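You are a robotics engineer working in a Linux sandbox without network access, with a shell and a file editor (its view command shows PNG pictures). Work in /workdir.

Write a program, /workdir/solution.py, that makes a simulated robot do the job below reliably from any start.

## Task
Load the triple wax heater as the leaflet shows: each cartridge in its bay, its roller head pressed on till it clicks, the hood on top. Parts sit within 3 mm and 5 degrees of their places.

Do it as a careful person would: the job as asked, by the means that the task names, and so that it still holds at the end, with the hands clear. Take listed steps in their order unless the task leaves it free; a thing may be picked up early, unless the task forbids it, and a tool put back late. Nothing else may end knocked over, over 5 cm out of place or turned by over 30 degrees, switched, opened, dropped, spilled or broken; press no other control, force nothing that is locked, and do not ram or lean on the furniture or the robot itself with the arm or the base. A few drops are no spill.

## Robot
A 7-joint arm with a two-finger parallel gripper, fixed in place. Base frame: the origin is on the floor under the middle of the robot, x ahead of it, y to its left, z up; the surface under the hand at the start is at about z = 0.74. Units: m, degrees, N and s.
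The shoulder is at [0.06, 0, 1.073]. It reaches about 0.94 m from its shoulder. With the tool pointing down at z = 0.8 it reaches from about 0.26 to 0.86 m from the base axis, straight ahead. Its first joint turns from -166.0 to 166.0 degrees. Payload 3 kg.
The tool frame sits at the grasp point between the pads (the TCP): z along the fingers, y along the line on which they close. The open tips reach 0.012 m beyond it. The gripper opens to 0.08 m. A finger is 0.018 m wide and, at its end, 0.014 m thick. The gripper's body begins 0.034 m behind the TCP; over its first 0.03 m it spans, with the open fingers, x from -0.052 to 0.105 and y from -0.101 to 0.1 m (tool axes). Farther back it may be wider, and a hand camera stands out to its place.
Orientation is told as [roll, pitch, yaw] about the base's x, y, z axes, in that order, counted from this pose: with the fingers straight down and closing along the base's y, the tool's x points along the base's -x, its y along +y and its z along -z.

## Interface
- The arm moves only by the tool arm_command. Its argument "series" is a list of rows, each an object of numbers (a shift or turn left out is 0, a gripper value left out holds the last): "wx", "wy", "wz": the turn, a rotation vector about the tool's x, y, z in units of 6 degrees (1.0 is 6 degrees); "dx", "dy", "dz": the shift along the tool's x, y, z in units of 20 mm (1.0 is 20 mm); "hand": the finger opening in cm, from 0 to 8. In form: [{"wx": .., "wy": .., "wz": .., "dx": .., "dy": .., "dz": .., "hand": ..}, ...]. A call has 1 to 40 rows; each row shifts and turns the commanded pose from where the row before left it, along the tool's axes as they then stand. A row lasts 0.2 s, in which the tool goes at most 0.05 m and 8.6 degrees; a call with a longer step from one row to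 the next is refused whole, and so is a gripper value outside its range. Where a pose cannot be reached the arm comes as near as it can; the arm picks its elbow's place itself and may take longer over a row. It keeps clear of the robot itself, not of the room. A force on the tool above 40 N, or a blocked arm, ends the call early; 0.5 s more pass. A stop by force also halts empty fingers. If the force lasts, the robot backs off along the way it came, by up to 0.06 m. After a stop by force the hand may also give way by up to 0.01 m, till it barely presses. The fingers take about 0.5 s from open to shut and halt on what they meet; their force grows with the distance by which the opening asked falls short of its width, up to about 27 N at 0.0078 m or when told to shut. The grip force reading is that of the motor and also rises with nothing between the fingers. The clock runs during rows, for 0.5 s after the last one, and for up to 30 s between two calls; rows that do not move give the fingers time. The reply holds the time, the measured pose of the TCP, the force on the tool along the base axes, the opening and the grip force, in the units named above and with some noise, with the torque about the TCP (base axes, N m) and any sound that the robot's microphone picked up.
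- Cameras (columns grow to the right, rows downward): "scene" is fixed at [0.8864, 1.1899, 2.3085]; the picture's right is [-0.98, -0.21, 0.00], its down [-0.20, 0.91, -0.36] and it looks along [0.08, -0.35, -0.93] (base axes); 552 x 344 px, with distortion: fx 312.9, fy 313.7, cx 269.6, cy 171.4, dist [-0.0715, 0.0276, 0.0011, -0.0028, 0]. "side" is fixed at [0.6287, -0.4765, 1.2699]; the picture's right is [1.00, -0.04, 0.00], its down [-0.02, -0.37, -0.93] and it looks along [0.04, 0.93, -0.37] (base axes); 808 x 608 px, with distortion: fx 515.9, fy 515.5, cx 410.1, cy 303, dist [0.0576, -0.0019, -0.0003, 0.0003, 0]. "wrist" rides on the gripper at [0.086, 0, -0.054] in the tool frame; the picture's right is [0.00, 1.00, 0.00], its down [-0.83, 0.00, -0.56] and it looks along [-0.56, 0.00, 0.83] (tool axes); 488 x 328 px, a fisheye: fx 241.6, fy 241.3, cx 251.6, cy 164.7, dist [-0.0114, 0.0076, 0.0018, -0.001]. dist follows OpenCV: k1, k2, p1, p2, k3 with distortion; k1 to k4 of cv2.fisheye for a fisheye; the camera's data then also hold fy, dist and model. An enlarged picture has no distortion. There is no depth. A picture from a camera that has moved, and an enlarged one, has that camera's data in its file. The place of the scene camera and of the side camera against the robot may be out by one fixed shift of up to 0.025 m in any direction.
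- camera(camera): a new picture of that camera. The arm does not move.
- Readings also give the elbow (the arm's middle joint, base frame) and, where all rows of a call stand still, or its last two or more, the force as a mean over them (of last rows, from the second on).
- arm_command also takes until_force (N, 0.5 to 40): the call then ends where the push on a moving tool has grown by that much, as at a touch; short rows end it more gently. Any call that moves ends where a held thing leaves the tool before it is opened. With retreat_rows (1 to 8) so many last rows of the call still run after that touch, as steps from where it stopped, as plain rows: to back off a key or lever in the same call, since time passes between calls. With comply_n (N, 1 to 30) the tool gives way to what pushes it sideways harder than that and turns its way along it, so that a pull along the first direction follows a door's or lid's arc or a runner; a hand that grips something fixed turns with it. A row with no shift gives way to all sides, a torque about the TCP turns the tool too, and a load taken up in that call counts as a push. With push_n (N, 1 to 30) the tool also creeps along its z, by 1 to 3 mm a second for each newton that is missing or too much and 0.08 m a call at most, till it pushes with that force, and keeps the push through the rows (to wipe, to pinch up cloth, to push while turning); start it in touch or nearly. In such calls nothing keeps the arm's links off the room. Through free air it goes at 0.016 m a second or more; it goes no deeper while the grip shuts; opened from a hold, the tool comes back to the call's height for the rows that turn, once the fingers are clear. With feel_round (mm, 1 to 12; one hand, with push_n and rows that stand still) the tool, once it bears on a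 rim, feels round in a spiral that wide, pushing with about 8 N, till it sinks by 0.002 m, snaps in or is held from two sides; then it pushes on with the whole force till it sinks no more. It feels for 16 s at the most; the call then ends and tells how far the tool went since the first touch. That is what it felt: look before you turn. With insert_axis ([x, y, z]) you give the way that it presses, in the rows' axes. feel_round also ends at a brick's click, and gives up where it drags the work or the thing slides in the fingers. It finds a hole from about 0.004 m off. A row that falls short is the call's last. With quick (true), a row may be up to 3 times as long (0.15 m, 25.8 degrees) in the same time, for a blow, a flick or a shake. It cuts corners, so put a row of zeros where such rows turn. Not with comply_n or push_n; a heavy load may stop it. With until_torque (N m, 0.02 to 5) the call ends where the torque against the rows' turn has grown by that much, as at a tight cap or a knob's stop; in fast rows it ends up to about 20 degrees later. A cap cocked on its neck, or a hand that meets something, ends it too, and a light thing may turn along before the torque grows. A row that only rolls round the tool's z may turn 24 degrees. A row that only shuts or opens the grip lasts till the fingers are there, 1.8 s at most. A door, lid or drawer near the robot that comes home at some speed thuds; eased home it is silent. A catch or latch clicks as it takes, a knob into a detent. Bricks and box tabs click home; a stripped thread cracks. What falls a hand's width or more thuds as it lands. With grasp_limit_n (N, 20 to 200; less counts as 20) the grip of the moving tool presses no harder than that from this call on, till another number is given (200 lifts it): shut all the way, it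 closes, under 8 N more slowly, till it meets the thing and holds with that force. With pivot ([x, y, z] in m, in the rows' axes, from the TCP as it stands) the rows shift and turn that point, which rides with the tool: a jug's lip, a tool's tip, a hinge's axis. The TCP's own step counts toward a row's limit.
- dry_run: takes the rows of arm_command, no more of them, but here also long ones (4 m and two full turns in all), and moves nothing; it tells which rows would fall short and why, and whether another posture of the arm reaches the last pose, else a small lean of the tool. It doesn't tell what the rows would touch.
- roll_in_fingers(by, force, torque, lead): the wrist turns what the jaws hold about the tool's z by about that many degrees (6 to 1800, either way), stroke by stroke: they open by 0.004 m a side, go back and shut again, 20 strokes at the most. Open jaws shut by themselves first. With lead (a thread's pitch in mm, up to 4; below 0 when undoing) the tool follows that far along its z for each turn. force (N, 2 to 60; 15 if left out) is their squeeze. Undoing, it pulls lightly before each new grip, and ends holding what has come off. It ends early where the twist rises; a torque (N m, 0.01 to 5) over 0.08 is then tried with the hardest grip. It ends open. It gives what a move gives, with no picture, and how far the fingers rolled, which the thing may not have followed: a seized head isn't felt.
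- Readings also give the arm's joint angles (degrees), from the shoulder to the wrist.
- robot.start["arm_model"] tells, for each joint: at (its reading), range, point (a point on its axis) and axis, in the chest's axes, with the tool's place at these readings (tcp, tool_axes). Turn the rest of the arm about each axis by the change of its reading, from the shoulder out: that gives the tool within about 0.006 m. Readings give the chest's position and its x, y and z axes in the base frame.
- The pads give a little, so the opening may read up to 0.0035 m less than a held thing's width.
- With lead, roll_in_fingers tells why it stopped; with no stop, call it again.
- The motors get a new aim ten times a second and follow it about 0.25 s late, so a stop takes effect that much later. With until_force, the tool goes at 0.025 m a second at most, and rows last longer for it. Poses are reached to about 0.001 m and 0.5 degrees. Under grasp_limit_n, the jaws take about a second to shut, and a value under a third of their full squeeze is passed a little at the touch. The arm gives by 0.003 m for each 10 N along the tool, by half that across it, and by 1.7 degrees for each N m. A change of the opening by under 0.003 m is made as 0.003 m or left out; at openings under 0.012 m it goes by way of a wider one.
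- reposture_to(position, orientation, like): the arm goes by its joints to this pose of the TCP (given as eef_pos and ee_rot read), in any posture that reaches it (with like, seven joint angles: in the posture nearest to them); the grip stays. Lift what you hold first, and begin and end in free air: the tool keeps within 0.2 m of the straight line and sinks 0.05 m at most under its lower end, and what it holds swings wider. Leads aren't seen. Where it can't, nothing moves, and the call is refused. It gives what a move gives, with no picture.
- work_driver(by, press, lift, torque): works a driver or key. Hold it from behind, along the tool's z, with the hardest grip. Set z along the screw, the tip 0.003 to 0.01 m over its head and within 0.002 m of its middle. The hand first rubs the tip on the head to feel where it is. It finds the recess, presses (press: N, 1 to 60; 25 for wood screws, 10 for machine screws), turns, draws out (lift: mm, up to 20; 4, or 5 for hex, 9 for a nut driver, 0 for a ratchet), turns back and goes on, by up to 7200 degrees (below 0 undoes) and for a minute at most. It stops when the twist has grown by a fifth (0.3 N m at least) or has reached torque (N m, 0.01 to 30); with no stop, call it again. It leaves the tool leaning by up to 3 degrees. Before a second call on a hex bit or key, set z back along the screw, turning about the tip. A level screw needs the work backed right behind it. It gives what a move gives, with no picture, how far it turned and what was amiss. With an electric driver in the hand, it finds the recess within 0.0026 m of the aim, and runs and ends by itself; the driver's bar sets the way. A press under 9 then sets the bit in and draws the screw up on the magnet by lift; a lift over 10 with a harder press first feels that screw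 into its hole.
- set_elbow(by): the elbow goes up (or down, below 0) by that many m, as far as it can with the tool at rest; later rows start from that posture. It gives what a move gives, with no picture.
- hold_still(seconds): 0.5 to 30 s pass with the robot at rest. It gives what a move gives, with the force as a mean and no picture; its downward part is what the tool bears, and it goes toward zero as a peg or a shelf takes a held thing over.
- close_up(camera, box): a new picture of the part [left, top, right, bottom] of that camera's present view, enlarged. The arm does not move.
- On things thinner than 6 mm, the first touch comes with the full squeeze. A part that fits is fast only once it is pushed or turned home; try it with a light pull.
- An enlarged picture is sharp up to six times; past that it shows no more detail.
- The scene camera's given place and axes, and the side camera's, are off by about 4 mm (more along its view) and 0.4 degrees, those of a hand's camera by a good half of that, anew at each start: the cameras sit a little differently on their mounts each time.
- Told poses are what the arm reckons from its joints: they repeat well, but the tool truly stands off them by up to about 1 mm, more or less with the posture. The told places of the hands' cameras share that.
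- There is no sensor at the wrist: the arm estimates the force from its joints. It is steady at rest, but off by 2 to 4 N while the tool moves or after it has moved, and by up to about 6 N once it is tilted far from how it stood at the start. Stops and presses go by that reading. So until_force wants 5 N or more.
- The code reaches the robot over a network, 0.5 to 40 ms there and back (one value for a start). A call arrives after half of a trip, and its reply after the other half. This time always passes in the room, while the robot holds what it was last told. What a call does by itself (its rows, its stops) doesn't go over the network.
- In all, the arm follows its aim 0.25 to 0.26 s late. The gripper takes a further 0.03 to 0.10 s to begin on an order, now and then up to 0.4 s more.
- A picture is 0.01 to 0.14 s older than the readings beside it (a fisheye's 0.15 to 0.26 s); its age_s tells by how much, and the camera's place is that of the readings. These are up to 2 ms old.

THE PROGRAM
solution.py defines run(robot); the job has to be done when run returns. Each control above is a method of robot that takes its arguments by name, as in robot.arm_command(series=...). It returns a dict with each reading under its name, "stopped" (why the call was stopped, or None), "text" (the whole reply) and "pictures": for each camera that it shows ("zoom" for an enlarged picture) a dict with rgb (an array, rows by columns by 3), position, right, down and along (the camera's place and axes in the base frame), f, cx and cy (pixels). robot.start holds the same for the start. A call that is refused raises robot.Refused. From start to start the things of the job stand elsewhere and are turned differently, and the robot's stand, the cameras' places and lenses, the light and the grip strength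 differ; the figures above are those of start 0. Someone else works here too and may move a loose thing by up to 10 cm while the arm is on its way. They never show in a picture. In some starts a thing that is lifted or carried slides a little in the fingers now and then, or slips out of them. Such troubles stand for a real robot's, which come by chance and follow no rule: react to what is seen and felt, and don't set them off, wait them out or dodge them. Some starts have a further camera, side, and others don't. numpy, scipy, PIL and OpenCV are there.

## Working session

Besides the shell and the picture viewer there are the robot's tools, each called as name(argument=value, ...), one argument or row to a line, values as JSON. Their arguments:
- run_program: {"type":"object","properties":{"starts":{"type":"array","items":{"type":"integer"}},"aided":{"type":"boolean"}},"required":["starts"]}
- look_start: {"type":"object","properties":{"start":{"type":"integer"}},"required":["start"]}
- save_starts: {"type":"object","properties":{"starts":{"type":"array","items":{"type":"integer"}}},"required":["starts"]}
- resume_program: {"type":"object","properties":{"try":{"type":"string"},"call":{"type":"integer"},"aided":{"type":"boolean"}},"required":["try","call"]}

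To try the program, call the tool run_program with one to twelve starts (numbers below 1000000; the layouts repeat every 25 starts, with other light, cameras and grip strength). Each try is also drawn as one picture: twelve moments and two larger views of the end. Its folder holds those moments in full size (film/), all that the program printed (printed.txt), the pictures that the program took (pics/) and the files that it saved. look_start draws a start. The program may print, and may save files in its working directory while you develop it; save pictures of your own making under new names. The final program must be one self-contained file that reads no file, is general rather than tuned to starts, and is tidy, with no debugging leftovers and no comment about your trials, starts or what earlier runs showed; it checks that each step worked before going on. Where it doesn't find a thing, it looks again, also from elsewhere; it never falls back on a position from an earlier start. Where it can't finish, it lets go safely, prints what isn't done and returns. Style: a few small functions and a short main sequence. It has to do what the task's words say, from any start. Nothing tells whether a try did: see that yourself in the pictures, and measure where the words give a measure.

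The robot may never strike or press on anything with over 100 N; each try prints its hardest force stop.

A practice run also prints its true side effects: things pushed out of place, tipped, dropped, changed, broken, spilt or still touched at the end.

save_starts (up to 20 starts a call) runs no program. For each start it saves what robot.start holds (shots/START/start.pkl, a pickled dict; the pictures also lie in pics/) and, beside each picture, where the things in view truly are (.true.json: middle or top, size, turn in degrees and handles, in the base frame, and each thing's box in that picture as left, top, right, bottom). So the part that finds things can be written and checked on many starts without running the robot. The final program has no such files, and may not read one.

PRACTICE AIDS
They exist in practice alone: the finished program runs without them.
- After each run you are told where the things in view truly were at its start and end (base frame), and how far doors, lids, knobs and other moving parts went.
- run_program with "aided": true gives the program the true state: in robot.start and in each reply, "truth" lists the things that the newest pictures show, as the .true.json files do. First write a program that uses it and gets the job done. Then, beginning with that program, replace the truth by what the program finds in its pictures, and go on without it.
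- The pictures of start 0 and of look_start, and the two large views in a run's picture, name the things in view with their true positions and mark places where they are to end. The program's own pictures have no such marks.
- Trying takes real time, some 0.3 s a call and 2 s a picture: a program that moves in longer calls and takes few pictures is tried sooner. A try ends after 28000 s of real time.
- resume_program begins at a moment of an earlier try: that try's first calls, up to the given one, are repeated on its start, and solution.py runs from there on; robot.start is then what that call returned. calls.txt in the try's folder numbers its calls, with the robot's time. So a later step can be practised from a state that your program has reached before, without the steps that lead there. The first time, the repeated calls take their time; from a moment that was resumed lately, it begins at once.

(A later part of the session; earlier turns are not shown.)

```bash
cd /workdir && ls && cat src/a_geo.py
```

```text
az.py
colours.npy
dev.py
explib.py
fits
harvest.py
kin.py
learn.py
m1.py
m2.py
m3.py
m4.py
m5.py
meas.py
mo.py
mont.py
pics
runs
shots
sidecam.pkl
solution.py
src
start0
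surv.py
survey_collect.py
t_cal.py
t_cls.py
t_lf.py
t_see.py
tab.py
v
"""Load the triple wax heater: cartridges into their bays, roller heads onto them, the hood on top.

Things are found by fitting their shapes to pictures of the wrist camera. A part that lies, or that
cannot be taken where it is, is first stood up or set down on a free spot of the table.
Poses are 4 x 4 matrices in the base frame; lengths are in m, but shapes are given in mm.
"""
from dataclasses import dataclass, field
from functools import lru_cache

import cv2
import numpy as np
from scipy import ndimage
from scipy.spatial.transform import Rotation

TABLE_Z = 0.74
SHOULDER = np.array([0.06, 0.0, 0.0])
UP = np.array([0.0, 0.0, 1.0])
RANDOM = np.random.default_rng(0)

# ---------------------------------------------------------------- poses


def frame(rotation=np.eye(3), position=(0, 0, 0)):
    rotation, position = np.asarray(rotation, float), np.asarray(position, float)
    pose = np.zeros(np.broadcast_shapes(rotation.shape[:-2], position.shape[:-1]) + (4, 4))
    pose[..., :3, :3], pose[..., :3, 3], pose[..., 3, 3] = rotation, position, 1
    return pose


def rotation(vector):
    vector = np.asarray(vector, float)
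    return Rotation.from_rotvec(vector.reshape(-1, 3)).as_matrix().reshape(vector.shape[:-1] + (3, 3))


def rotation_vector(matrix):
    return Rotation.from_matrix(matrix.reshape(-1, 3, 3)).as_rotvec().reshape(matrix.shape[:-1])


def turn(axis, degrees):
    return frame(rotation(np.radians(degrees)[..., None] * np.eye(3)["xyz".index(axis)]))


def shift(x=0.0, y=0.0, z=0.0):
    return frame(position=np.stack(np.broadcast_arrays(x, y, z), -1))


def apply(pose, points):
    return points @ np.swapaxes(pose[..., :3, :3], -1, -2) + pose[..., None, :3, 3]


def nudged(pose, step):
    """The pose shifted by step[:3] and turned in place by step[3:], both in base axes."""
    return frame(rotation(step[..., 3:]) @ pose[..., :3, :3], pose[..., :3, 3] + step[..., :3])


def difference(goal, pose):
    """The step that nudges pose onto goal."""
    twist = rotation_vector(goal[..., :3, :3] @ np.swapaxes(pose[..., :3, :3], -1, -2))
    return np.concatenate([goal[..., :3, 3] - pose[..., :3, 3], twist], -1)


def norm(vectors):
    return np.sqrt(np.einsum("...i,...i", vectors, vectors))


def unit(vectors):
    return vectors / (norm(vectors)[..., None] + 1e-12)


def azimuth(points):
    return np.degrees(np.arctan2(points[..., 1], points[..., 0] - SHOULDER[0]))


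def tilt(pose):
    return np.degrees(np.arccos(np.clip(pose[..., 2, 2], -1, 1)))


inverse = np.linalg.inv
HAND_DOWN = turn("y", 180)

# ---------------------------------------------------------------- shapes

TABLE, WOOD, WHITE, HONEY, ROSE, ALOE, BLUE, PURPLE, TINT, DARK, UNSEEN = range(11)


class Piece:
    """A convex solid between two rings of points, swollen by a radius. Prints are not solid."""

    def __init__(self, ring_a, ring_b, colour, radius=0.0, smooth=False, solid=True, place=np.eye(4)):
        local = np.vstack([ring_a, ring_b]) / 1000
        self.colour, self.radius, self.solid = colour, radius / 1000, solid
        self.box = place @ shift(*(local.max(0) + local.min(0)) / 2), np.ptp(local, axis=0) / 2 + self.radius
        self.corners = apply(place, local)
        a, b = np.split(self.corners, 2)
        here, ahead = np.arange(len(a)), np.roll(np.arange(len(a)), -1)
        caps = [np.cross(ring[1] - ring[0], ring[2] - ring[0]) for ring in (a, b)]
        normals, on_face = unit(np.vstack([np.cross(a[ahead] - a, b - a), *caps])), np.vstack([a, a[0], b[0]])
        self.normals = normals * np.sign(((on_face - self.corners.mean(0)) * normals).sum(1))[:, None]
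        self.offsets = (self.normals * on_face).sum(1) + self.radius
        start, end = np.vstack([a, b, a]), np.vstack([a[ahead], b[ahead], b])
        faces = np.c_[np.tile(here, 3), np.r_[here * 0 + len(a), here * 0 + len(a) + 1, np.roll(here, 1)]]
        sharp = np.r_[np.ones(2 * len(a), bool), np.full(len(a), not smooth)] & (radius == 0)
        counts = np.clip(np.round(norm(end - start) / 0.004), 0, 16).astype(int)
        edge = np.repeat(np.arange(len(counts)), counts)
        along = np.concatenate([(np.arange(count) + 1) / (count + 1) for count in counts])
        self.points = start[edge] + (end - start)[edge] * along[:, None]
        self.tangents, self.faces, self.sharp = unit(end - start)[edge], faces[edge], sharp[edge]

    def entry(self, eye, rays):
        """How far each ray from the eye runs before it enters the piece."""
        slope = self.normals @ rays.T
        cross = (self.offsets - self.normals @ eye)[:, None] / np.where(slope == 0, 1e-12, slope)
        first, last = np.where(slope < 0, cross, 0).max(0), np.where(slope >= 0, cross, np.inf).min(0)
        return np.where((first < last) & (first > 0.005), first, np.inf)

    def outline(self, eye):
        """Points and directions of the edges that can show from the eye."""
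        front = (self.normals @ eye > self.offsets)[self.faces]
        shown = (front[:, 0] != front[:, 1]) | (front.all(1) & self.sharp)
        points, tangents = self.points[shown], self.tangents[shown]
        outward = unit(np.cross(tangents, points - eye))
        outward *= np.sign((outward * self.normals[self.faces[shown]].sum(1)).sum(1))[:, None]
        return points + outward * self.radius, tangents


def oblong(length, width, z, x=0, y=0):
    return np.array([[x + a * length / 2, y + b * width / 2, z] for a, b in ((1, 1), (-1, 1), (-1, -1), (1, -1))])


def block(length, width, low, high, colour, radius=0.0, x=0, y=0, **more):
    length, width = length - 2 * radius, width - 2 * radius
    return Piece(oblong(length, width, low + radius, x, y), oblong(length, width, high - radius, x, y),
                 colour, radius, **more)


def pillar(length, width, corner, low, high, colour, radius=0.0, **more):
    """An upright block with round corners; a cylinder where the corners meet."""
    angles = np.radians(np.arange(16) * 22.5 + 11.25)
    ring = np.repeat(oblong(length - 2 * corner, width - 2 * corner, 0), 4, 0)
    ring += (corner - radius) * 1.01 * np.c_[np.cos(angles), np.sin(angles), 0 * angles]
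    return Piece(ring + UP * (low + radius), ring + UP * (high - radius), colour, radius, smooth=True, **more)


def printed(length, width, low, high, colour, x=0, y=0):
    return block(length, width, low, high, colour, x=x, y=y, solid=False)


class Shape:
    """Pieces round an origin at the bottom middle, with x along the length.

    rests: the attitudes in which it can lie (none: flat on the table). swing: how far it may face away from the robot.
    """

    def __init__(self, pieces, colours=(), rests=(), swing=180):
        self.pieces, self.colours, self.rests, self.swing = pieces, colours, np.array(rests), swing
        solids = [piece for piece in pieces if piece.solid]
        self.boxes = np.array([piece.box[0] for piece in solids]), np.array([piece.box[1] for piece in solids])
        self.corners = np.vstack([piece.corners for piece in solids])
        self.swell = np.concatenate([np.full(len(piece.corners), piece.radius) for piece in solids])
        self.middle = (self.corners.max(0) + self.corners.min(0)) / 2
        self.radius = (norm(self.corners - self.middle) + self.swell).max()
        self.flat = len(rests) == 0

    def lowest(self, pose):
        return (apply(pose, self.corners)[..., 2] - self.swell).min(-1)

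    def centre(self, pose):
        return pose[..., :3, :3] @ self.middle + pose[..., :3, 3]

    def cast(self, pose, eye, rays):
        """Distance to the first surface on each ray, and that surface's colour."""
        depth, colour = np.full(len(rays), np.inf), np.full(len(rays), UNSEEN)
        offset = self.centre(pose) - eye
        near = np.flatnonzero((rays @ offset) ** 2 > offset @ offset - (self.radius + 0.005) ** 2)
        eye, rays = (eye - pose[:3, 3]) @ pose[:3, :3], rays[near] @ pose[:3, :3]
        for piece in self.pieces:
            entry = piece.entry(eye, rays)
            closer = entry < depth[near]
            depth[near[closer]], colour[near[closer]] = entry[closer], piece.colour
        return depth, colour


def cartridge_shape(colour):
    pieces = [block(56, 25, 0, 98, colour, 3), block(46, 17, 93, 108, colour, 1.5)]
    pieces += [printed(44, 0.2, 73, 93, WHITE, y=side * 12.5) for side in (-1, 1)]
    return Shape(pieces, [colour], [turn("x", 0), turn("x", 90), turn("y", 90), turn("x", 75), turn("x", 105)])


def head_shape(colour, width):
    pieces = [block(54, 24, 0, 16, colour, 1.5), Piece(oblong(52, 22, 16), oblong(width + 6, 15, 27), colour),
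              pillar(11, 11, 5.5, -width / 2, width / 2, WHITE, place=shift(z=0.0295) @ turn("y", 90)),
              printed(46.6, 17.6, -0.1, 0.1, colour)]
    pieces += [block(3, 12, 25, 34, colour, 1, x=side * (width / 2 + 1.5)) for side in (-1, 1)]
    return Shape(pieces, [colour], [turn("x", 0), turn("x", 90), turn("x", 110), turn("x", 130), turn("y", 90)])


def heater_shape():
    pieces = [pillar(239, 80, 16, 1.5, 80, WHITE, 7), block(208, 42, 77, 85, ROSE, 1.5),
              printed(208, 42, 80.1, 80.3, ROSE), printed(200, 0.2, 10, 66, ROSE, y=-40)]
    for x, colour in zip(BAY_X, (HONEY, ROSE, ALOE)):
        pieces += [printed(56.8, 25.8, 84.9, 85.1, UNSEEN, x), printed(57, 0.2, 31, 62, WHITE, x, -40.1),
                   printed(48, 0.2, 50, 59, colour, x, -40.2)]
    return Shape(pieces, [ROSE, WHITE])


def hood_shape():
    pieces = [block(216, 49.5, 1, 78, TINT, 1), pillar(14, 14, 7, 78, 84, ROSE), pillar(20, 20, 10, 83, 96, ROSE, 1.2)]
    return Shape(pieces, [ROSE, TINT], [turn("x", 0)])


def leaflet_shape():
    leaning, foot = shift(y=-0.0965) @ turn("x", -27), np.array([[0, 4, 5], [0, 4, 190], [0, 172, 88]])
    return Shape([block(420, 3, 0, 297, WHITE, y=1.5, place=leaning),
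                  Piece(foot - [200, 0, 0], foot + [200, 0, 0], WHITE, place=leaning)], [WHITE], swing=50)


def board_shape(width, ribs=()):
    pieces = [block(250, width, 0, 9, WOOD)] + [block(40, 4, 9, 25, WOOD, x=x, y=y) for x in ribs for y in (-16, 16)]
    return Shape(pieces, [WOOD])


@lru_cache(None)
def hand_shape(opening_mm):
    """Fingers (the first six pieces), palm, camera and wrist, in the tool frame."""
    pieces = [block(length, thick, low, high, UNSEEN, y=side * (opening_mm + thick) / 2) for side in (-1, 1)
              for length, thick, low, high in ((18, 14.6, -6, 12.2), (20, 21, -20, -6), (22, 27, -35, -20))]
    pieces += [block(40, 200, -60, -34, UNSEEN), block(60, 204, -103, -60, UNSEEN),
               block(32, 34, -81, -45, UNSEEN, x=-36), block(60, 24, -80, -62, UNSEEN, x=55),
               block(25, 25, -12.5, 12.5, UNSEEN, place=shift(0.0925, 0, -0.0655) @ turn("y", -34.3)),
               block(92, 140, -150, -103, UNSEEN, y=-25)]
    return Shape(pieces)


BAY_X = (-66, 0, 66)


@dataclass(eq=False)
class Thing:
    name: str
    shape: Shape
    pose: np.ndarray = None
    views: list = field(default_factory=list)

    @property
    def centre(self):
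        return self.shape.centre(self.pose)
```

```bash
cd /workdir && cat src/b_see.py
```

```text
# ---------------------------------------------------------------- pictures

TABLE_HUE = np.array([0.85, 1.0, 0.87])
SHADES = {
    TABLE: [(99, 121, 103), (122, 148, 130), (133, 160, 140), (160, 192, 170), (169, 196, 175)],
    WOOD: [(75, 54, 23), (129, 116, 78), (162, 154, 113), (195, 187, 141), (255, 254, 206)],
    WHITE: [(117, 117, 120), (214, 214, 215), (234, 235, 235), (254, 255, 253)],
    HONEY: [(169, 126, 12), (194, 153, 34), (236, 184, 87), (241, 213, 128)],
    ROSE: [(132, 77, 74), (183, 116, 124), (233, 163, 180), (245, 195, 211), (255, 220, 238)],
    ALOE: [(58, 114, 44), (96, 159, 83), (139, 195, 134), (180, 195, 149)],
    BLUE: [(16, 64, 113), (63, 128, 204), (105, 156, 215)],
    PURPLE: [(40, 9, 74), (96, 68, 148), (172, 142, 194)],
    TINT: [(131, 121, 114), (142, 143, 125), (163, 110, 90), (190, 135, 118), (202, 187, 176)],
    DARK: [(20, 20, 20), (40, 38, 36)],
}


def colour_features(rgb):
    red, green, blue = np.moveaxis(np.asarray(rgb, np.float32), -1, 0)
    bright = np.maximum(np.maximum(red, green), blue) + 30
    return np.stack([(red - (green + blue) / 2) / bright, 0.866 * (green - blue) / bright, 0.12 * np.log(bright)], -1)


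def classify(rgb):
    """The colour whose shade is nearest, for each pixel."""
    shades = colour_features([shade for group in SHADES.values() for shade in group])
    names = np.array([colour for colour, group in SHADES.items() for _ in group], np.uint8)
    return names[(colour_features(rgb) @ shades.T - (shades ** 2).sum(1) / 2).argmax(-1)]


def evidence_table():
    """How much seeing one colour (column) speaks for a surface of another (row)."""
    table = np.zeros((UNSEEN + 1, UNSEEN + 1), np.float32)
    table[:UNSEEN, [TABLE, WOOD]] = -1
    table[range(DARK), range(DARK)] = 1
    table[WHITE, TINT] = table[TINT, WHITE] = table[TINT, ROSE] = 0.4
    table[TINT, WOOD], table[HONEY, WOOD] = -0.5, 0.2
    return table


EVIDENCE = evidence_table()


def table_pixels(rgb):
    red, green, blue = np.moveaxis(cv2.GaussianBlur(rgb, (0, 0), 1.5) + 4.0, -1, 0)
    return (green > 1.06 * red) & (green > 1.02 * blue) & (green < 250)


def straightened(picture):
    """A fisheye picture as a pinhole picture: pixels, which of them hold something, and their centre."""
    lens = np.array([[picture["f"], 0, picture["cx"]], [0, picture["fy"], picture["cy"]], [0, 0, 1]])
    pinhole = np.array([[picture["f"], 0, 380], [0, picture["f"], 230], [0, 0, 1]])
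    u, v = cv2.fisheye.initUndistortRectifyMap(lens, np.array(picture["dist"]), np.eye(3), pinhole, (760, 460), cv2.CV_32F)
    height, width = picture["rgb"].shape[:2]
    filled = (u > 1) & (v > 1) & (u < width - 2) & (v < height - 2)
    return cv2.remap(picture["rgb"], u, v, cv2.INTER_CUBIC), filled, pinhole[:2, 2]


def camera_pose(picture):
    axes = np.c_[picture["right"], picture["down"], picture["along"]]
    return frame(Rotation.from_matrix(axes).as_matrix(), picture["position"])


def nearest_edge(image, pixels, along, reach):
    """Whether there is an edge across from each pixel within its reach, and where."""
    across, steps = along[:, ::-1] * [-1, 1], np.linspace(-1, 1, 25)
    line = pixels[:, None] + across[:, None] * (reach[:, None] * steps)[..., None]
    gap = (across * np.maximum(reach / 12, 0.7)[:, None])[:, None]

    def sample(spots):
        return sum(cv2.remap(image, np.float32(spots + side * along[:, None]), None, cv2.INTER_LINEAR,
                             borderMode=cv2.BORDER_REPLICATE) for side in (-1, 1)) / 2

    step = norm(np.atleast_3d(sample(line + gap) - sample(line - gap)))
    peaks = (step[:, 1:-1] >= step[:, 2:]) & (step[:, 1:-1] > step[:, :-2]) & (step[:, 1:-1] > 2)
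    merit = peaks * np.minimum(step[:, 1:-1], 14) * np.exp(-steps[1:-1] ** 2)
    rows, best = np.arange(len(step)), merit.argmax(1) + 1
    before, peak, after = step[rows, best - 1], step[rows, best], step[rows, best + 1]
    offset = steps[best] + (before - after) / np.minimum(before - 2 * peak + after, -1e-6) / 24
    return merit.max(1) > 0, pixels + across * (offset * reach)[:, None]


class View:
    """A picture of the wrist camera, with each pixel's colour named and the hand as it then stood."""

    def __init__(self, picture, hand, scene):
        self.told, self.hand, self.scene, self.f = camera_pose(picture), hand, scene, picture["f"]
        rgb, filled, self.centre = picture["rgb"], True, np.array([picture["cx"], picture["cy"]])
        self.wide = picture.get("model") == "fisheye"
        if self.wide:
            rgb, filled, self.centre = straightened(picture)
        self.size, self.stride = np.array(rgb.shape[1::-1]), 2 if self.wide else 3
        rgb = cv2.GaussianBlur(rgb.astype(np.float32), (0, 0), 0.6 if self.wide else 1.0)
        self.lab = cv2.cvtColor(rgb / 255, cv2.COLOR_RGB2Lab) * np.float32([1, 1.5, 1.5])
        self.colours = np.where(filled, classify((rgb * scene.balance).clip(0, 255)), UNSEEN).astype(np.uint8)
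        self.table = cv2.GaussianBlur(cv2.medianBlur(np.uint8(self.colours == TABLE), 3) * np.float32(20), (0, 0), 1)
        v, u = np.mgrid[:self.size[1]:self.stride, :self.size[0]:self.stride]
        self.grid, self.grid_shape = unit(np.dstack([u - self.centre[0], v - self.centre[1], u * 0 + self.f])), u.shape
        self.seen, self.casts = self.colours[v, u].ravel(), {}

    @property
    def pose(self):
        return self.told @ self.scene.mount

    def project(self, points):
        """Pixels of points, their distances, and whether they fall in the picture."""
        pose = self.pose
        local = (points - pose[:3, 3]) @ pose[:3, :3]
        pixels = local[..., :2] * (self.f / np.maximum(local[..., 2:], 1e-3)) + self.centre
        inside = (pixels > 1) & (pixels < self.size - 4)
        return pixels, norm(local), inside[..., 0] & inside[..., 1]

    def cast(self, thing, pose):
        return thing.shape.cast(pose, self.pose[:3, 3], self.grid.reshape(-1, 3) @ self.pose[:3, :3].T)

    def backdrop(self, without=None):
        """Depth and colour that the hand and the known things, bar one, give to each cell of the grid."""
        depth, colour = np.full(len(self.seen), np.inf), np.full(len(self.seen), TABLE)
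        for thing in [self.hand] + self.scene.known(without):
            if thing not in self.casts or self.casts[thing][0] is not thing.pose:
                self.casts[thing] = (thing.pose, *self.cast(thing, thing.pose))
            _, its_depth, its_colour = self.casts[thing]
            depth, colour = np.minimum(depth, its_depth), np.where(its_depth < depth, its_colour, colour)
        return depth, colour

    def votes(self, thing, colour):
        """For each cell: how much it speaks for (+) or against (-) that colour, and how far the sight is free."""
        depth, expected = self.backdrop(thing)
        opaque = np.isfinite(depth) & (expected != TINT) & (expected != UNSEEN)
        votes = np.where(opaque & (self.seen == expected) & (expected != colour), -0.7, EVIDENCE[colour, self.seen])
        lookalike = np.isfinite(depth) & (EVIDENCE[colour, expected] > 0.3) | (expected == UNSEEN)
        lookalike = ndimage.binary_dilation(lookalike.reshape(self.grid_shape), iterations=1 + self.wide)
        return np.where(lookalike.ravel(), votes.clip(None, 0), votes), depth

    def voter(self, thing, colour):
        """A function that gives this view's votes on points in space."""
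        votes, depth = self.votes(thing, colour)

        def at(points):
            pixels, distance, inside = self.project(points)
            cells = (pixels / self.stride + 0.5).astype(int)
            cells = np.where(inside, cells[..., 1] * self.grid_shape[1] + cells[..., 0], 0)
            return votes[cells] * (inside & (distance < depth[cells] + 0.003))
        return at

    def spill(self, thing, spot):
        """A function that gives the share of the thing's colour round a spot which poses leave uncovered."""
        shape, (centre, distance, _) = thing.shape, self.project(spot)
        own = ndimage.binary_opening((self.votes(thing, shape.colours[-1])[0] > 0.9).reshape(self.grid_shape))
        open_table = ndimage.binary_opening((self.seen == TABLE).reshape(self.grid_shape))
        own &= ndimage.binary_dilation(open_table, iterations=2) if shape.flat else ~ndimage.binary_erosion(own, iterations=2)
        pixels, scale = np.argwhere(own)[:, ::-1] * self.stride, self.f / distance
        pixels = RANDOM.permutation(pixels[norm(pixels - centre) < 1.4 * shape.radius * scale])[:60]
        directions = turn("z", np.arange(0, 360, 22.5))[:, 0, :2].T

        def share(poses):
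            corners = self.project(apply(poses, shape.corners))[0].swapaxes(0, 1)
            outline = (corners @ directions).max(0).T + shape.swell.max() * scale
            beyond = (np.float32(pixels @ directions).T[:, None] - np.float32(outline)[..., None]).max(0) / scale
            return (beyond / (0.003 + shape.radius / 20)).clip(0, 1).sum(1) / (len(pixels) + 5)
        return share

    def edges(self, thing, pose, reach):
        """Visible edge points of a thing, and the planes through the eye in which the picture has edges near them."""
        eye = self.pose[:3, 3]
        local_eye = (eye - pose[:3, 3]) @ pose[:3, :3]
        outlines = [piece.outline(local_eye) for piece in thing.shape.pieces]
        owner = np.repeat(np.arange(len(outlines)), [len(points) for points, _ in outlines])
        local, tangents = (np.vstack(part) for part in zip(*outlines))
        points = apply(pose, local)
        pixels, distance, shown = self.project(points)
        rays = unit(points - eye)
        for other, its_pose in [(thing, pose)] + [(t, t.pose) for t in [self.hand] + self.scene.known(thing)]:
            offset = other.shape.centre(its_pose) - eye
            in_line = (rays @ offset) ** 2 > offset @ offset - other.shape.radius ** 2
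            if (in_line & shown & (distance > norm(offset) - other.shape.radius)).any():
                its_eye, its_rays = (eye - its_pose[:3, 3]) @ its_pose[:3, :3], rays @ its_pose[:3, :3]
                for index, piece in enumerate(other.shape.pieces):
                    if piece.solid and piece.colour != TINT:
                        shown &= (piece.entry(its_eye, its_rays) > distance - 0.001) | ((owner == index) & (other is thing))
        shown[shown] = self.colours[pixels[shown, 1].astype(int), pixels[shown, 0].astype(int)] != UNSEEN
        if not shown.any():
            return np.zeros((0, 3)), np.zeros((0, 3)), np.zeros(0, bool)
        points, pixels, distance = points[shown], pixels[shown], distance[shown]
        along = unit(self.project(points + 1e-4 * tangents[shown] @ pose[:3, :3].T)[0] - pixels)
        image = self.lab if reach < 0.01 else self.table
        found, hits = nearest_edge(image, pixels, along, np.maximum(reach * self.f / distance, 2))
        planes = np.cross(np.c_[hits - self.centre, np.full(len(hits), self.f)], np.c_[along, np.zeros(len(hits))])
        return points, unit(planes) @ self.pose[:3, :3].T, found


# ---------------------------------------------------------------- fitting shapes to pictures

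FREE = np.array([0.02, 0.02, 0.02, 0.5, 0.5, 0.5])
ON_TABLE = np.array([0.02, 0.02, 0.0002, 0.001, 0.001, 0.5])
ROUGHLY = np.array([0.005, 0.005, 0.005, 0.03, 0.03, 0.03])
MOUNT_ERROR = np.array([0.0025, 0.0025, 0.004, 0.005, 0.005, 0.005])


def edge_terms(thing, pose, view, reach, seen_at=None):
    """Weighted distances of a thing's edge points from their edges, and their slopes by its pose and the camera's.

    Points are paired with edges at the pose seen_at, if that is given."""
    points, planes, found = view.edges(thing, pose if seen_at is None else seen_at, reach)
    eye, axes = view.pose[:3, 3], view.pose[:3, :3]
    weight = found / np.sqrt(1 + (3 * (planes * (points - eye)).sum(1) / reach) ** 2) / 0.001
    if seen_at is not None:
        points = apply(pose @ inverse(seen_at), points)
    by_pose = np.c_[planes, np.cross(points - pose[:3, 3], planes)]
    by_camera = -np.c_[planes @ axes, np.cross(points - eye, planes) @ axes]
    return (planes * (points - eye)).sum(1) * weight, by_pose * weight[:, None], by_camera * weight[:, None]


def refine(thing, pose, views, reaches=(5, 4, 3, 2, 1.5, 1), spread=None):
    """The pose whose edges fit the views best, held near the given one by its spread. Reaches are in mm."""
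    spread = (ON_TABLE if thing.shape.flat else FREE) if spread is None else spread
    anchor = levelled(pose) if spread is ON_TABLE else pose
    for reach in reaches:
        terms = [edge_terms(thing, pose, view, reach / 1000) for view in views]
        errors = np.concatenate([term[0] for term in terms] + [difference(pose, anchor) / spread])
        slopes = np.vstack([term[1] for term in terms] + [np.diag(1 / spread)])
        pose = nudged(pose, -np.linalg.lstsq(slopes, errors, rcond=None)[0])
    return pose


def levelled(pose):
    """The pose stood flat on the table."""
    return shift(*pose[:2, 3], TABLE_Z) @ turn("z", np.degrees(np.arctan2(pose[1, 0], pose[0, 0])))


def match(thing, pose, views):
    """How well a pose explains the views, by colour and by edges (1 is perfect)."""
    agreed = counted = 0
    fits = [np.zeros(0)]
    for view in views:
        depth, expected = view.backdrop(thing)
        its_depth, its_colour = view.cast(thing, pose)
        hit = (its_depth < depth) & (its_colour != UNSEEN) & (view.seen != UNSEEN)
        around = ndimage.binary_dilation(hit.reshape(view.grid_shape), iterations=4).ravel() & ~np.isfinite(its_depth)
        spilt = around & (view.seen == thing.shape.colours[-1]) & (expected != view.seen) & (expected != UNSEEN)
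        area = (view.stride * norm(thing.shape.centre(pose) - view.pose[:3, 3]) / view.f) ** 2
        votes = np.where(view.seen == thing.shape.colours[-1], 1, EVIDENCE[its_colour, view.seen])
        agreed, counted = agreed + votes[hit].sum() * area, counted + (hit.sum() + spilt.sum()) * area
        points, planes, found = view.edges(thing, pose, 0.002)
        error = (planes * (points - view.pose[:3, 3])).sum(1)
        fits.append(found * np.exp(-(error / (0.002 if view.wide else 0.001)) ** 2))
    fits = np.concatenate(fits)
    return agreed / (counted + 0.3 * thing.shape.radius ** 2), fits.sum() / (len(fits) + 5)


def calibrate(scene, things, rough=False):
    """Fit the wrist camera's place on its mount together with the poses of things seen from several sides."""
    for reach in (0.003, 0.003, 0.002, 0.0015):
        spreads = np.concatenate([MOUNT_ERROR] + [ON_TABLE if thing.shape.flat else FREE for thing in things])
        errors = [difference(scene.mount, np.eye(4))]
        errors += [difference(thing.pose, levelled(thing.pose)) * thing.shape.flat for thing in things]
        errors, slopes = [np.concatenate(errors) / spreads], [np.diag(1 / spreads)]
        for index, thing in enumerate(things, 1):
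            for view in thing.views:
                seen_at = best_in_view(thing, view) if rough and reach > 0.002 else None
                error, by_pose, by_camera = edge_terms(thing, thing.pose, view, reach, seen_at)
                slope = np.zeros((len(error), len(spreads)))
                slope[:, :6], slope[:, 6 * index:6 * index + 6] = by_camera, by_pose
                errors.append(error)
                slopes.append(slope)
        steps = -np.linalg.lstsq(np.vstack(slopes), np.concatenate(errors), rcond=None)[0].reshape(-1, 6)
        scene.mount = nudged(scene.mount, steps[0])
        for thing, step in zip(things, steps[1:]):
            thing.pose = nudged(thing.pose, step)


def best_in_view(thing, view, scatter=0.006):
    """The best fit to one view alone, sought from several sides of the known pose."""
    poses = [refine(thing, shift(*step * scatter) @ thing.pose, [view], (6, 4, 3, 2, 1.5), ROUGHLY)
             for step in np.array([[0, 0, 0], [1, 0, 0], [-1, 0, 0], [0, 1, 0], [0, -1, 0]])]
    return max(poses, key=lambda pose: sum(match(thing, pose, [view])))


@lru_cache(None)
def probes(shape, colour):
    """Points just inside the pieces of one colour, and points just outside the shape's pieces of that colour."""
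    pieces = [piece for piece in shape.pieces if piece.solid and piece.colour == colour]
    corners = np.vstack([piece.corners for piece in pieces])
    margin = np.clip(0.1 * np.ptp(corners, axis=0).max(), 0.006, 0.015)
    points = RANDOM.uniform(corners.min(0) - 2 * margin, corners.max(0) + 2 * margin, (30000, 3))
    outside = np.min([(points @ piece.normals.T - piece.offsets).max(1) for piece in pieces], 0)
    return points[(outside < 0) & (outside > -margin / 2)][:150], points[(outside > margin / 4) & (outside < margin)][:150]


def hull(thing, colour, views):
    """A function that is positive at points where all views allow that colour."""
    voters = [view.voter(thing, colour) for view in views]

    def at(points):
        votes = np.array([voter(points) for voter in voters])
        return (votes.mean(0) + votes.min(0).clip(None, 0)).clip(-1, 1) * (points[..., 2] > TABLE_Z - 0.002)
    return at


def likely_spots(thing, views, count=3):
    """The middles of the largest patches of a thing's first colour above the table."""
    shape, cell = thing.shape, 0.008
    inside = probes(shape, shape.colours[0])[0]
    heights = np.percentile(inside[:, 2], [20, 50, 80]) if shape.flat else np.arange(0.008, 0.14, 0.012)
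    axes = [np.arange(-0.3, 1.1, cell), np.arange(-0.8, 1.1, cell), TABLE_Z + heights]
    points = np.stack(np.meshgrid(*axes, indexing="ij"), -1)
    over_table = views[0].scene.on_table(points[:, :, 0], 0)
    filled = np.zeros(points.shape[:3])
    filled[over_table] = hull(thing, shape.colours[0], views)(points[over_table]).clip(0) ** 2
    size = inside.std(0).mean() / cell
    filled, spots = ndimage.gaussian_filter(filled, [size, size, 1], mode="constant"), []
    while len(spots) < count and filled.max() > 0:
        spots.append(points[np.unravel_index(filled.argmax(), filled.shape)])
        filled[norm(points - spots[-1]) < 3 * size * cell + 0.02] = 0
    return spots


def distinct(shape, poses, count):
    """The first few of the poses that are not alike."""
    kept, left = [], np.ones(len(poses), bool)
    while left.any() and len(kept) < count:
        pose = poses[left.argmax()]
        kept.append(pose)
        left &= ((norm(shape.centre(poses) - shape.centre(pose)) > shape.radius / 4)
                 | (poses[:, :3, 2] @ pose[:3, 2] < 0.94) | (abs(poses[:, :3, 0] @ pose[:3, 0]) < 0.96)
                 | (shape.flat & (poses[:, :3, 0] @ pose[:3, 0] < 0)))
    return np.array(kept)


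def propose(thing, views, spot, count):
    """Distinct poses near a spot that fit the thing's colours best: a random search, narrowed by steps."""
    shape = thing.shape
    hulls = [(hull(thing, colour, views), *probes(shape, colour)) for colour in shape.colours]
    spills = [view.spill(thing, spot) for view in views if thing is not view.scene.heater]

    def best(poses, number, skip):
        poses = shift(z=TABLE_Z - (poses[:, 2, 3] if shape.flat else shape.lowest(poses).clip(None, TABLE_Z))) @ poses
        merit = sum(at(apply(poses, inner[::skip])).mean(1) - 0.5 * at(apply(poses, outer[::skip])).clip(0).mean(1)
                    for at, inner, outer in hulls) - 4 * sum(spill(poses) for spill in spills) / len(views)
        return distinct(shape, poses[np.argsort(-merit)], number)

    poses = turn("z", azimuth(spot) - 90 + RANDOM.uniform(-shape.swing, shape.swing, 2500))
    if not shape.flat:
        poses = poses @ RANDOM.choice(shape.rests, len(poses))
    inside = hulls[0][1]
    scatter = RANDOM.normal(0, inside.std(0).mean() / (2 if shape.flat else 3), (len(poses), 3))
    poses[:, :3, 3] = spot + scatter - poses[:, :3, :3] @ inside.mean(0)
    poses = best(poses, 3 * count + 10, 4)
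    mobility = np.array([1, 1, 0, 0, 0, 1] if shape.flat else [1] * 6) * np.repeat([min(shape.radius / 10, 0.012), 0.1], 3)
    for scale, number in zip((1, 0.8, 0.6, 0.45, 0.3, 0.2), np.geomspace(2 * count + 6, count, 6)):
        steps = RANDOM.normal(0, scale, (len(poses), 24, 6)) * mobility
        steps[:, 0] = 0
        poses = nudged((poses @ shift(*inside.mean(0)))[:, None], steps) @ shift(*-inside.mean(0))
        poses = best(poses.reshape(-1, 4, 4), round(number), 2)
    return poses


def find(thing, views, spots, effort, jolts=0):
    """The pose near the spots that matches the views best, and its match. Stops early at a fine match."""
    def tried(pose):
        pose = refine(thing, pose, views, (40, 30, 20, 12, 5, 3) if thing in views[0].scene.fixtures else (8, 5, 4, 3, 2, 1.5))
        return pose, match(thing, pose, views)

    results = []
    for pose in (pose for spot in spots for pose in propose(thing, views, spot, effort)):
        results = sorted(results + [tried(pose)], key=lambda result: -sum(result[1]))
        if sum(results[0][1]) > (1.35 if views[0].wide else 1.6):
            break
    middle = shift(*thing.shape.middle)
    for _ in range(jolts):
        if results[0][1][1] < 0.8:
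            jolt = RANDOM.normal(0, 0.003 + thing.shape.radius / 25, 6) / np.repeat([1, 0.7 * thing.shape.radius], 3)
            results.append(tried(nudged(results[0][0] @ middle, jolt) @ inverse(middle)))
            results.sort(key=lambda result: -sum(result[1]))
    return results[0] if results else (None, (0, 0))


def label_side(heater):
    """From -1 to 1: how clearly the views show the heater's label where its pose has it, not on the other side."""
    votes = []
    for view in heater.views:
        (depth, colour), (_, turned) = (view.cast(heater, heater.pose @ turn("z", angle)) for angle in (0, 180))
        telling = ((colour == WHITE) != (turned == WHITE)) & (depth < view.backdrop(heater)[0])
        votes.append(np.where((view.seen == WHITE) == (colour == WHITE), 1, -1)[telling])
    votes = np.concatenate(votes)
    return votes.sum() / (len(votes) + 50)


class Scene:
    """What is known of the table and the things on it."""

    def __init__(self):
        self.heater, self.hood = Thing("heater", heater_shape()), Thing("hood", hood_shape())
        self.cartridges = [Thing(f"{name} cartridge", cartridge_shape(colour))
                           for name, colour in (("honey", HONEY), ("rose", ROSE), ("aloe", ALOE))]
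        self.heads = [Thing(f"{name} head", head_shape(colour, width))
                      for name, colour, width in (("wide", WHITE, 46), ("narrow", PURPLE, 14), ("medium", BLUE, 28))]
        self.fixtures = [Thing("leaflet", leaflet_shape()), Thing("roller board", board_shape(160)),
                         Thing("cartridge board", board_shape(80, (-86, 0, 86)))]
        self.things = [self.heater, *self.fixtures, *self.cartridges, self.hood, *self.heads[::-1]]
        self.mount, self.balance, self.outline = np.eye(4), np.ones(3), None

    def known(self, without=None):
        return [thing for thing in self.things if thing.pose is not None and thing is not without]

    def set_balance(self, rgb):
        shade = np.median(rgb[table_pixels(rgb)], 0)
        self.balance = TABLE_HUE / shade / (TABLE_HUE / shade).min()

    def map_table(self, views):
        """The table's outline: the convex hull of the largest patch that all views show in its colour."""
        points = np.stack(np.meshgrid(np.arange(-0.4, 1.2, 0.01), np.arange(-0.9, 1.2, 0.01), [TABLE_Z]), -1)[:, :, 0]
        votes = np.array([view.voter(None, TABLE)(points) for view in views])
        patches, _ = ndimage.label(ndimage.binary_opening((votes.max(0) > 0) & (votes.min(0) >= 0), iterations=2))
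        largest = points[patches == np.bincount(patches.ravel())[1:].argmax() + 1]
        self.outline = cv2.convexHull(largest[:, :2].astype(np.float32))[:, 0]

    def on_table(self, points, margin):
        sides = unit(np.roll(self.outline, -1, 0) - self.outline)
        inward = sides[:, ::-1] * [-1, 1]
        return (points[..., :2] @ inward.T - (self.outline * inward).sum(1)).min(-1) > margin
```

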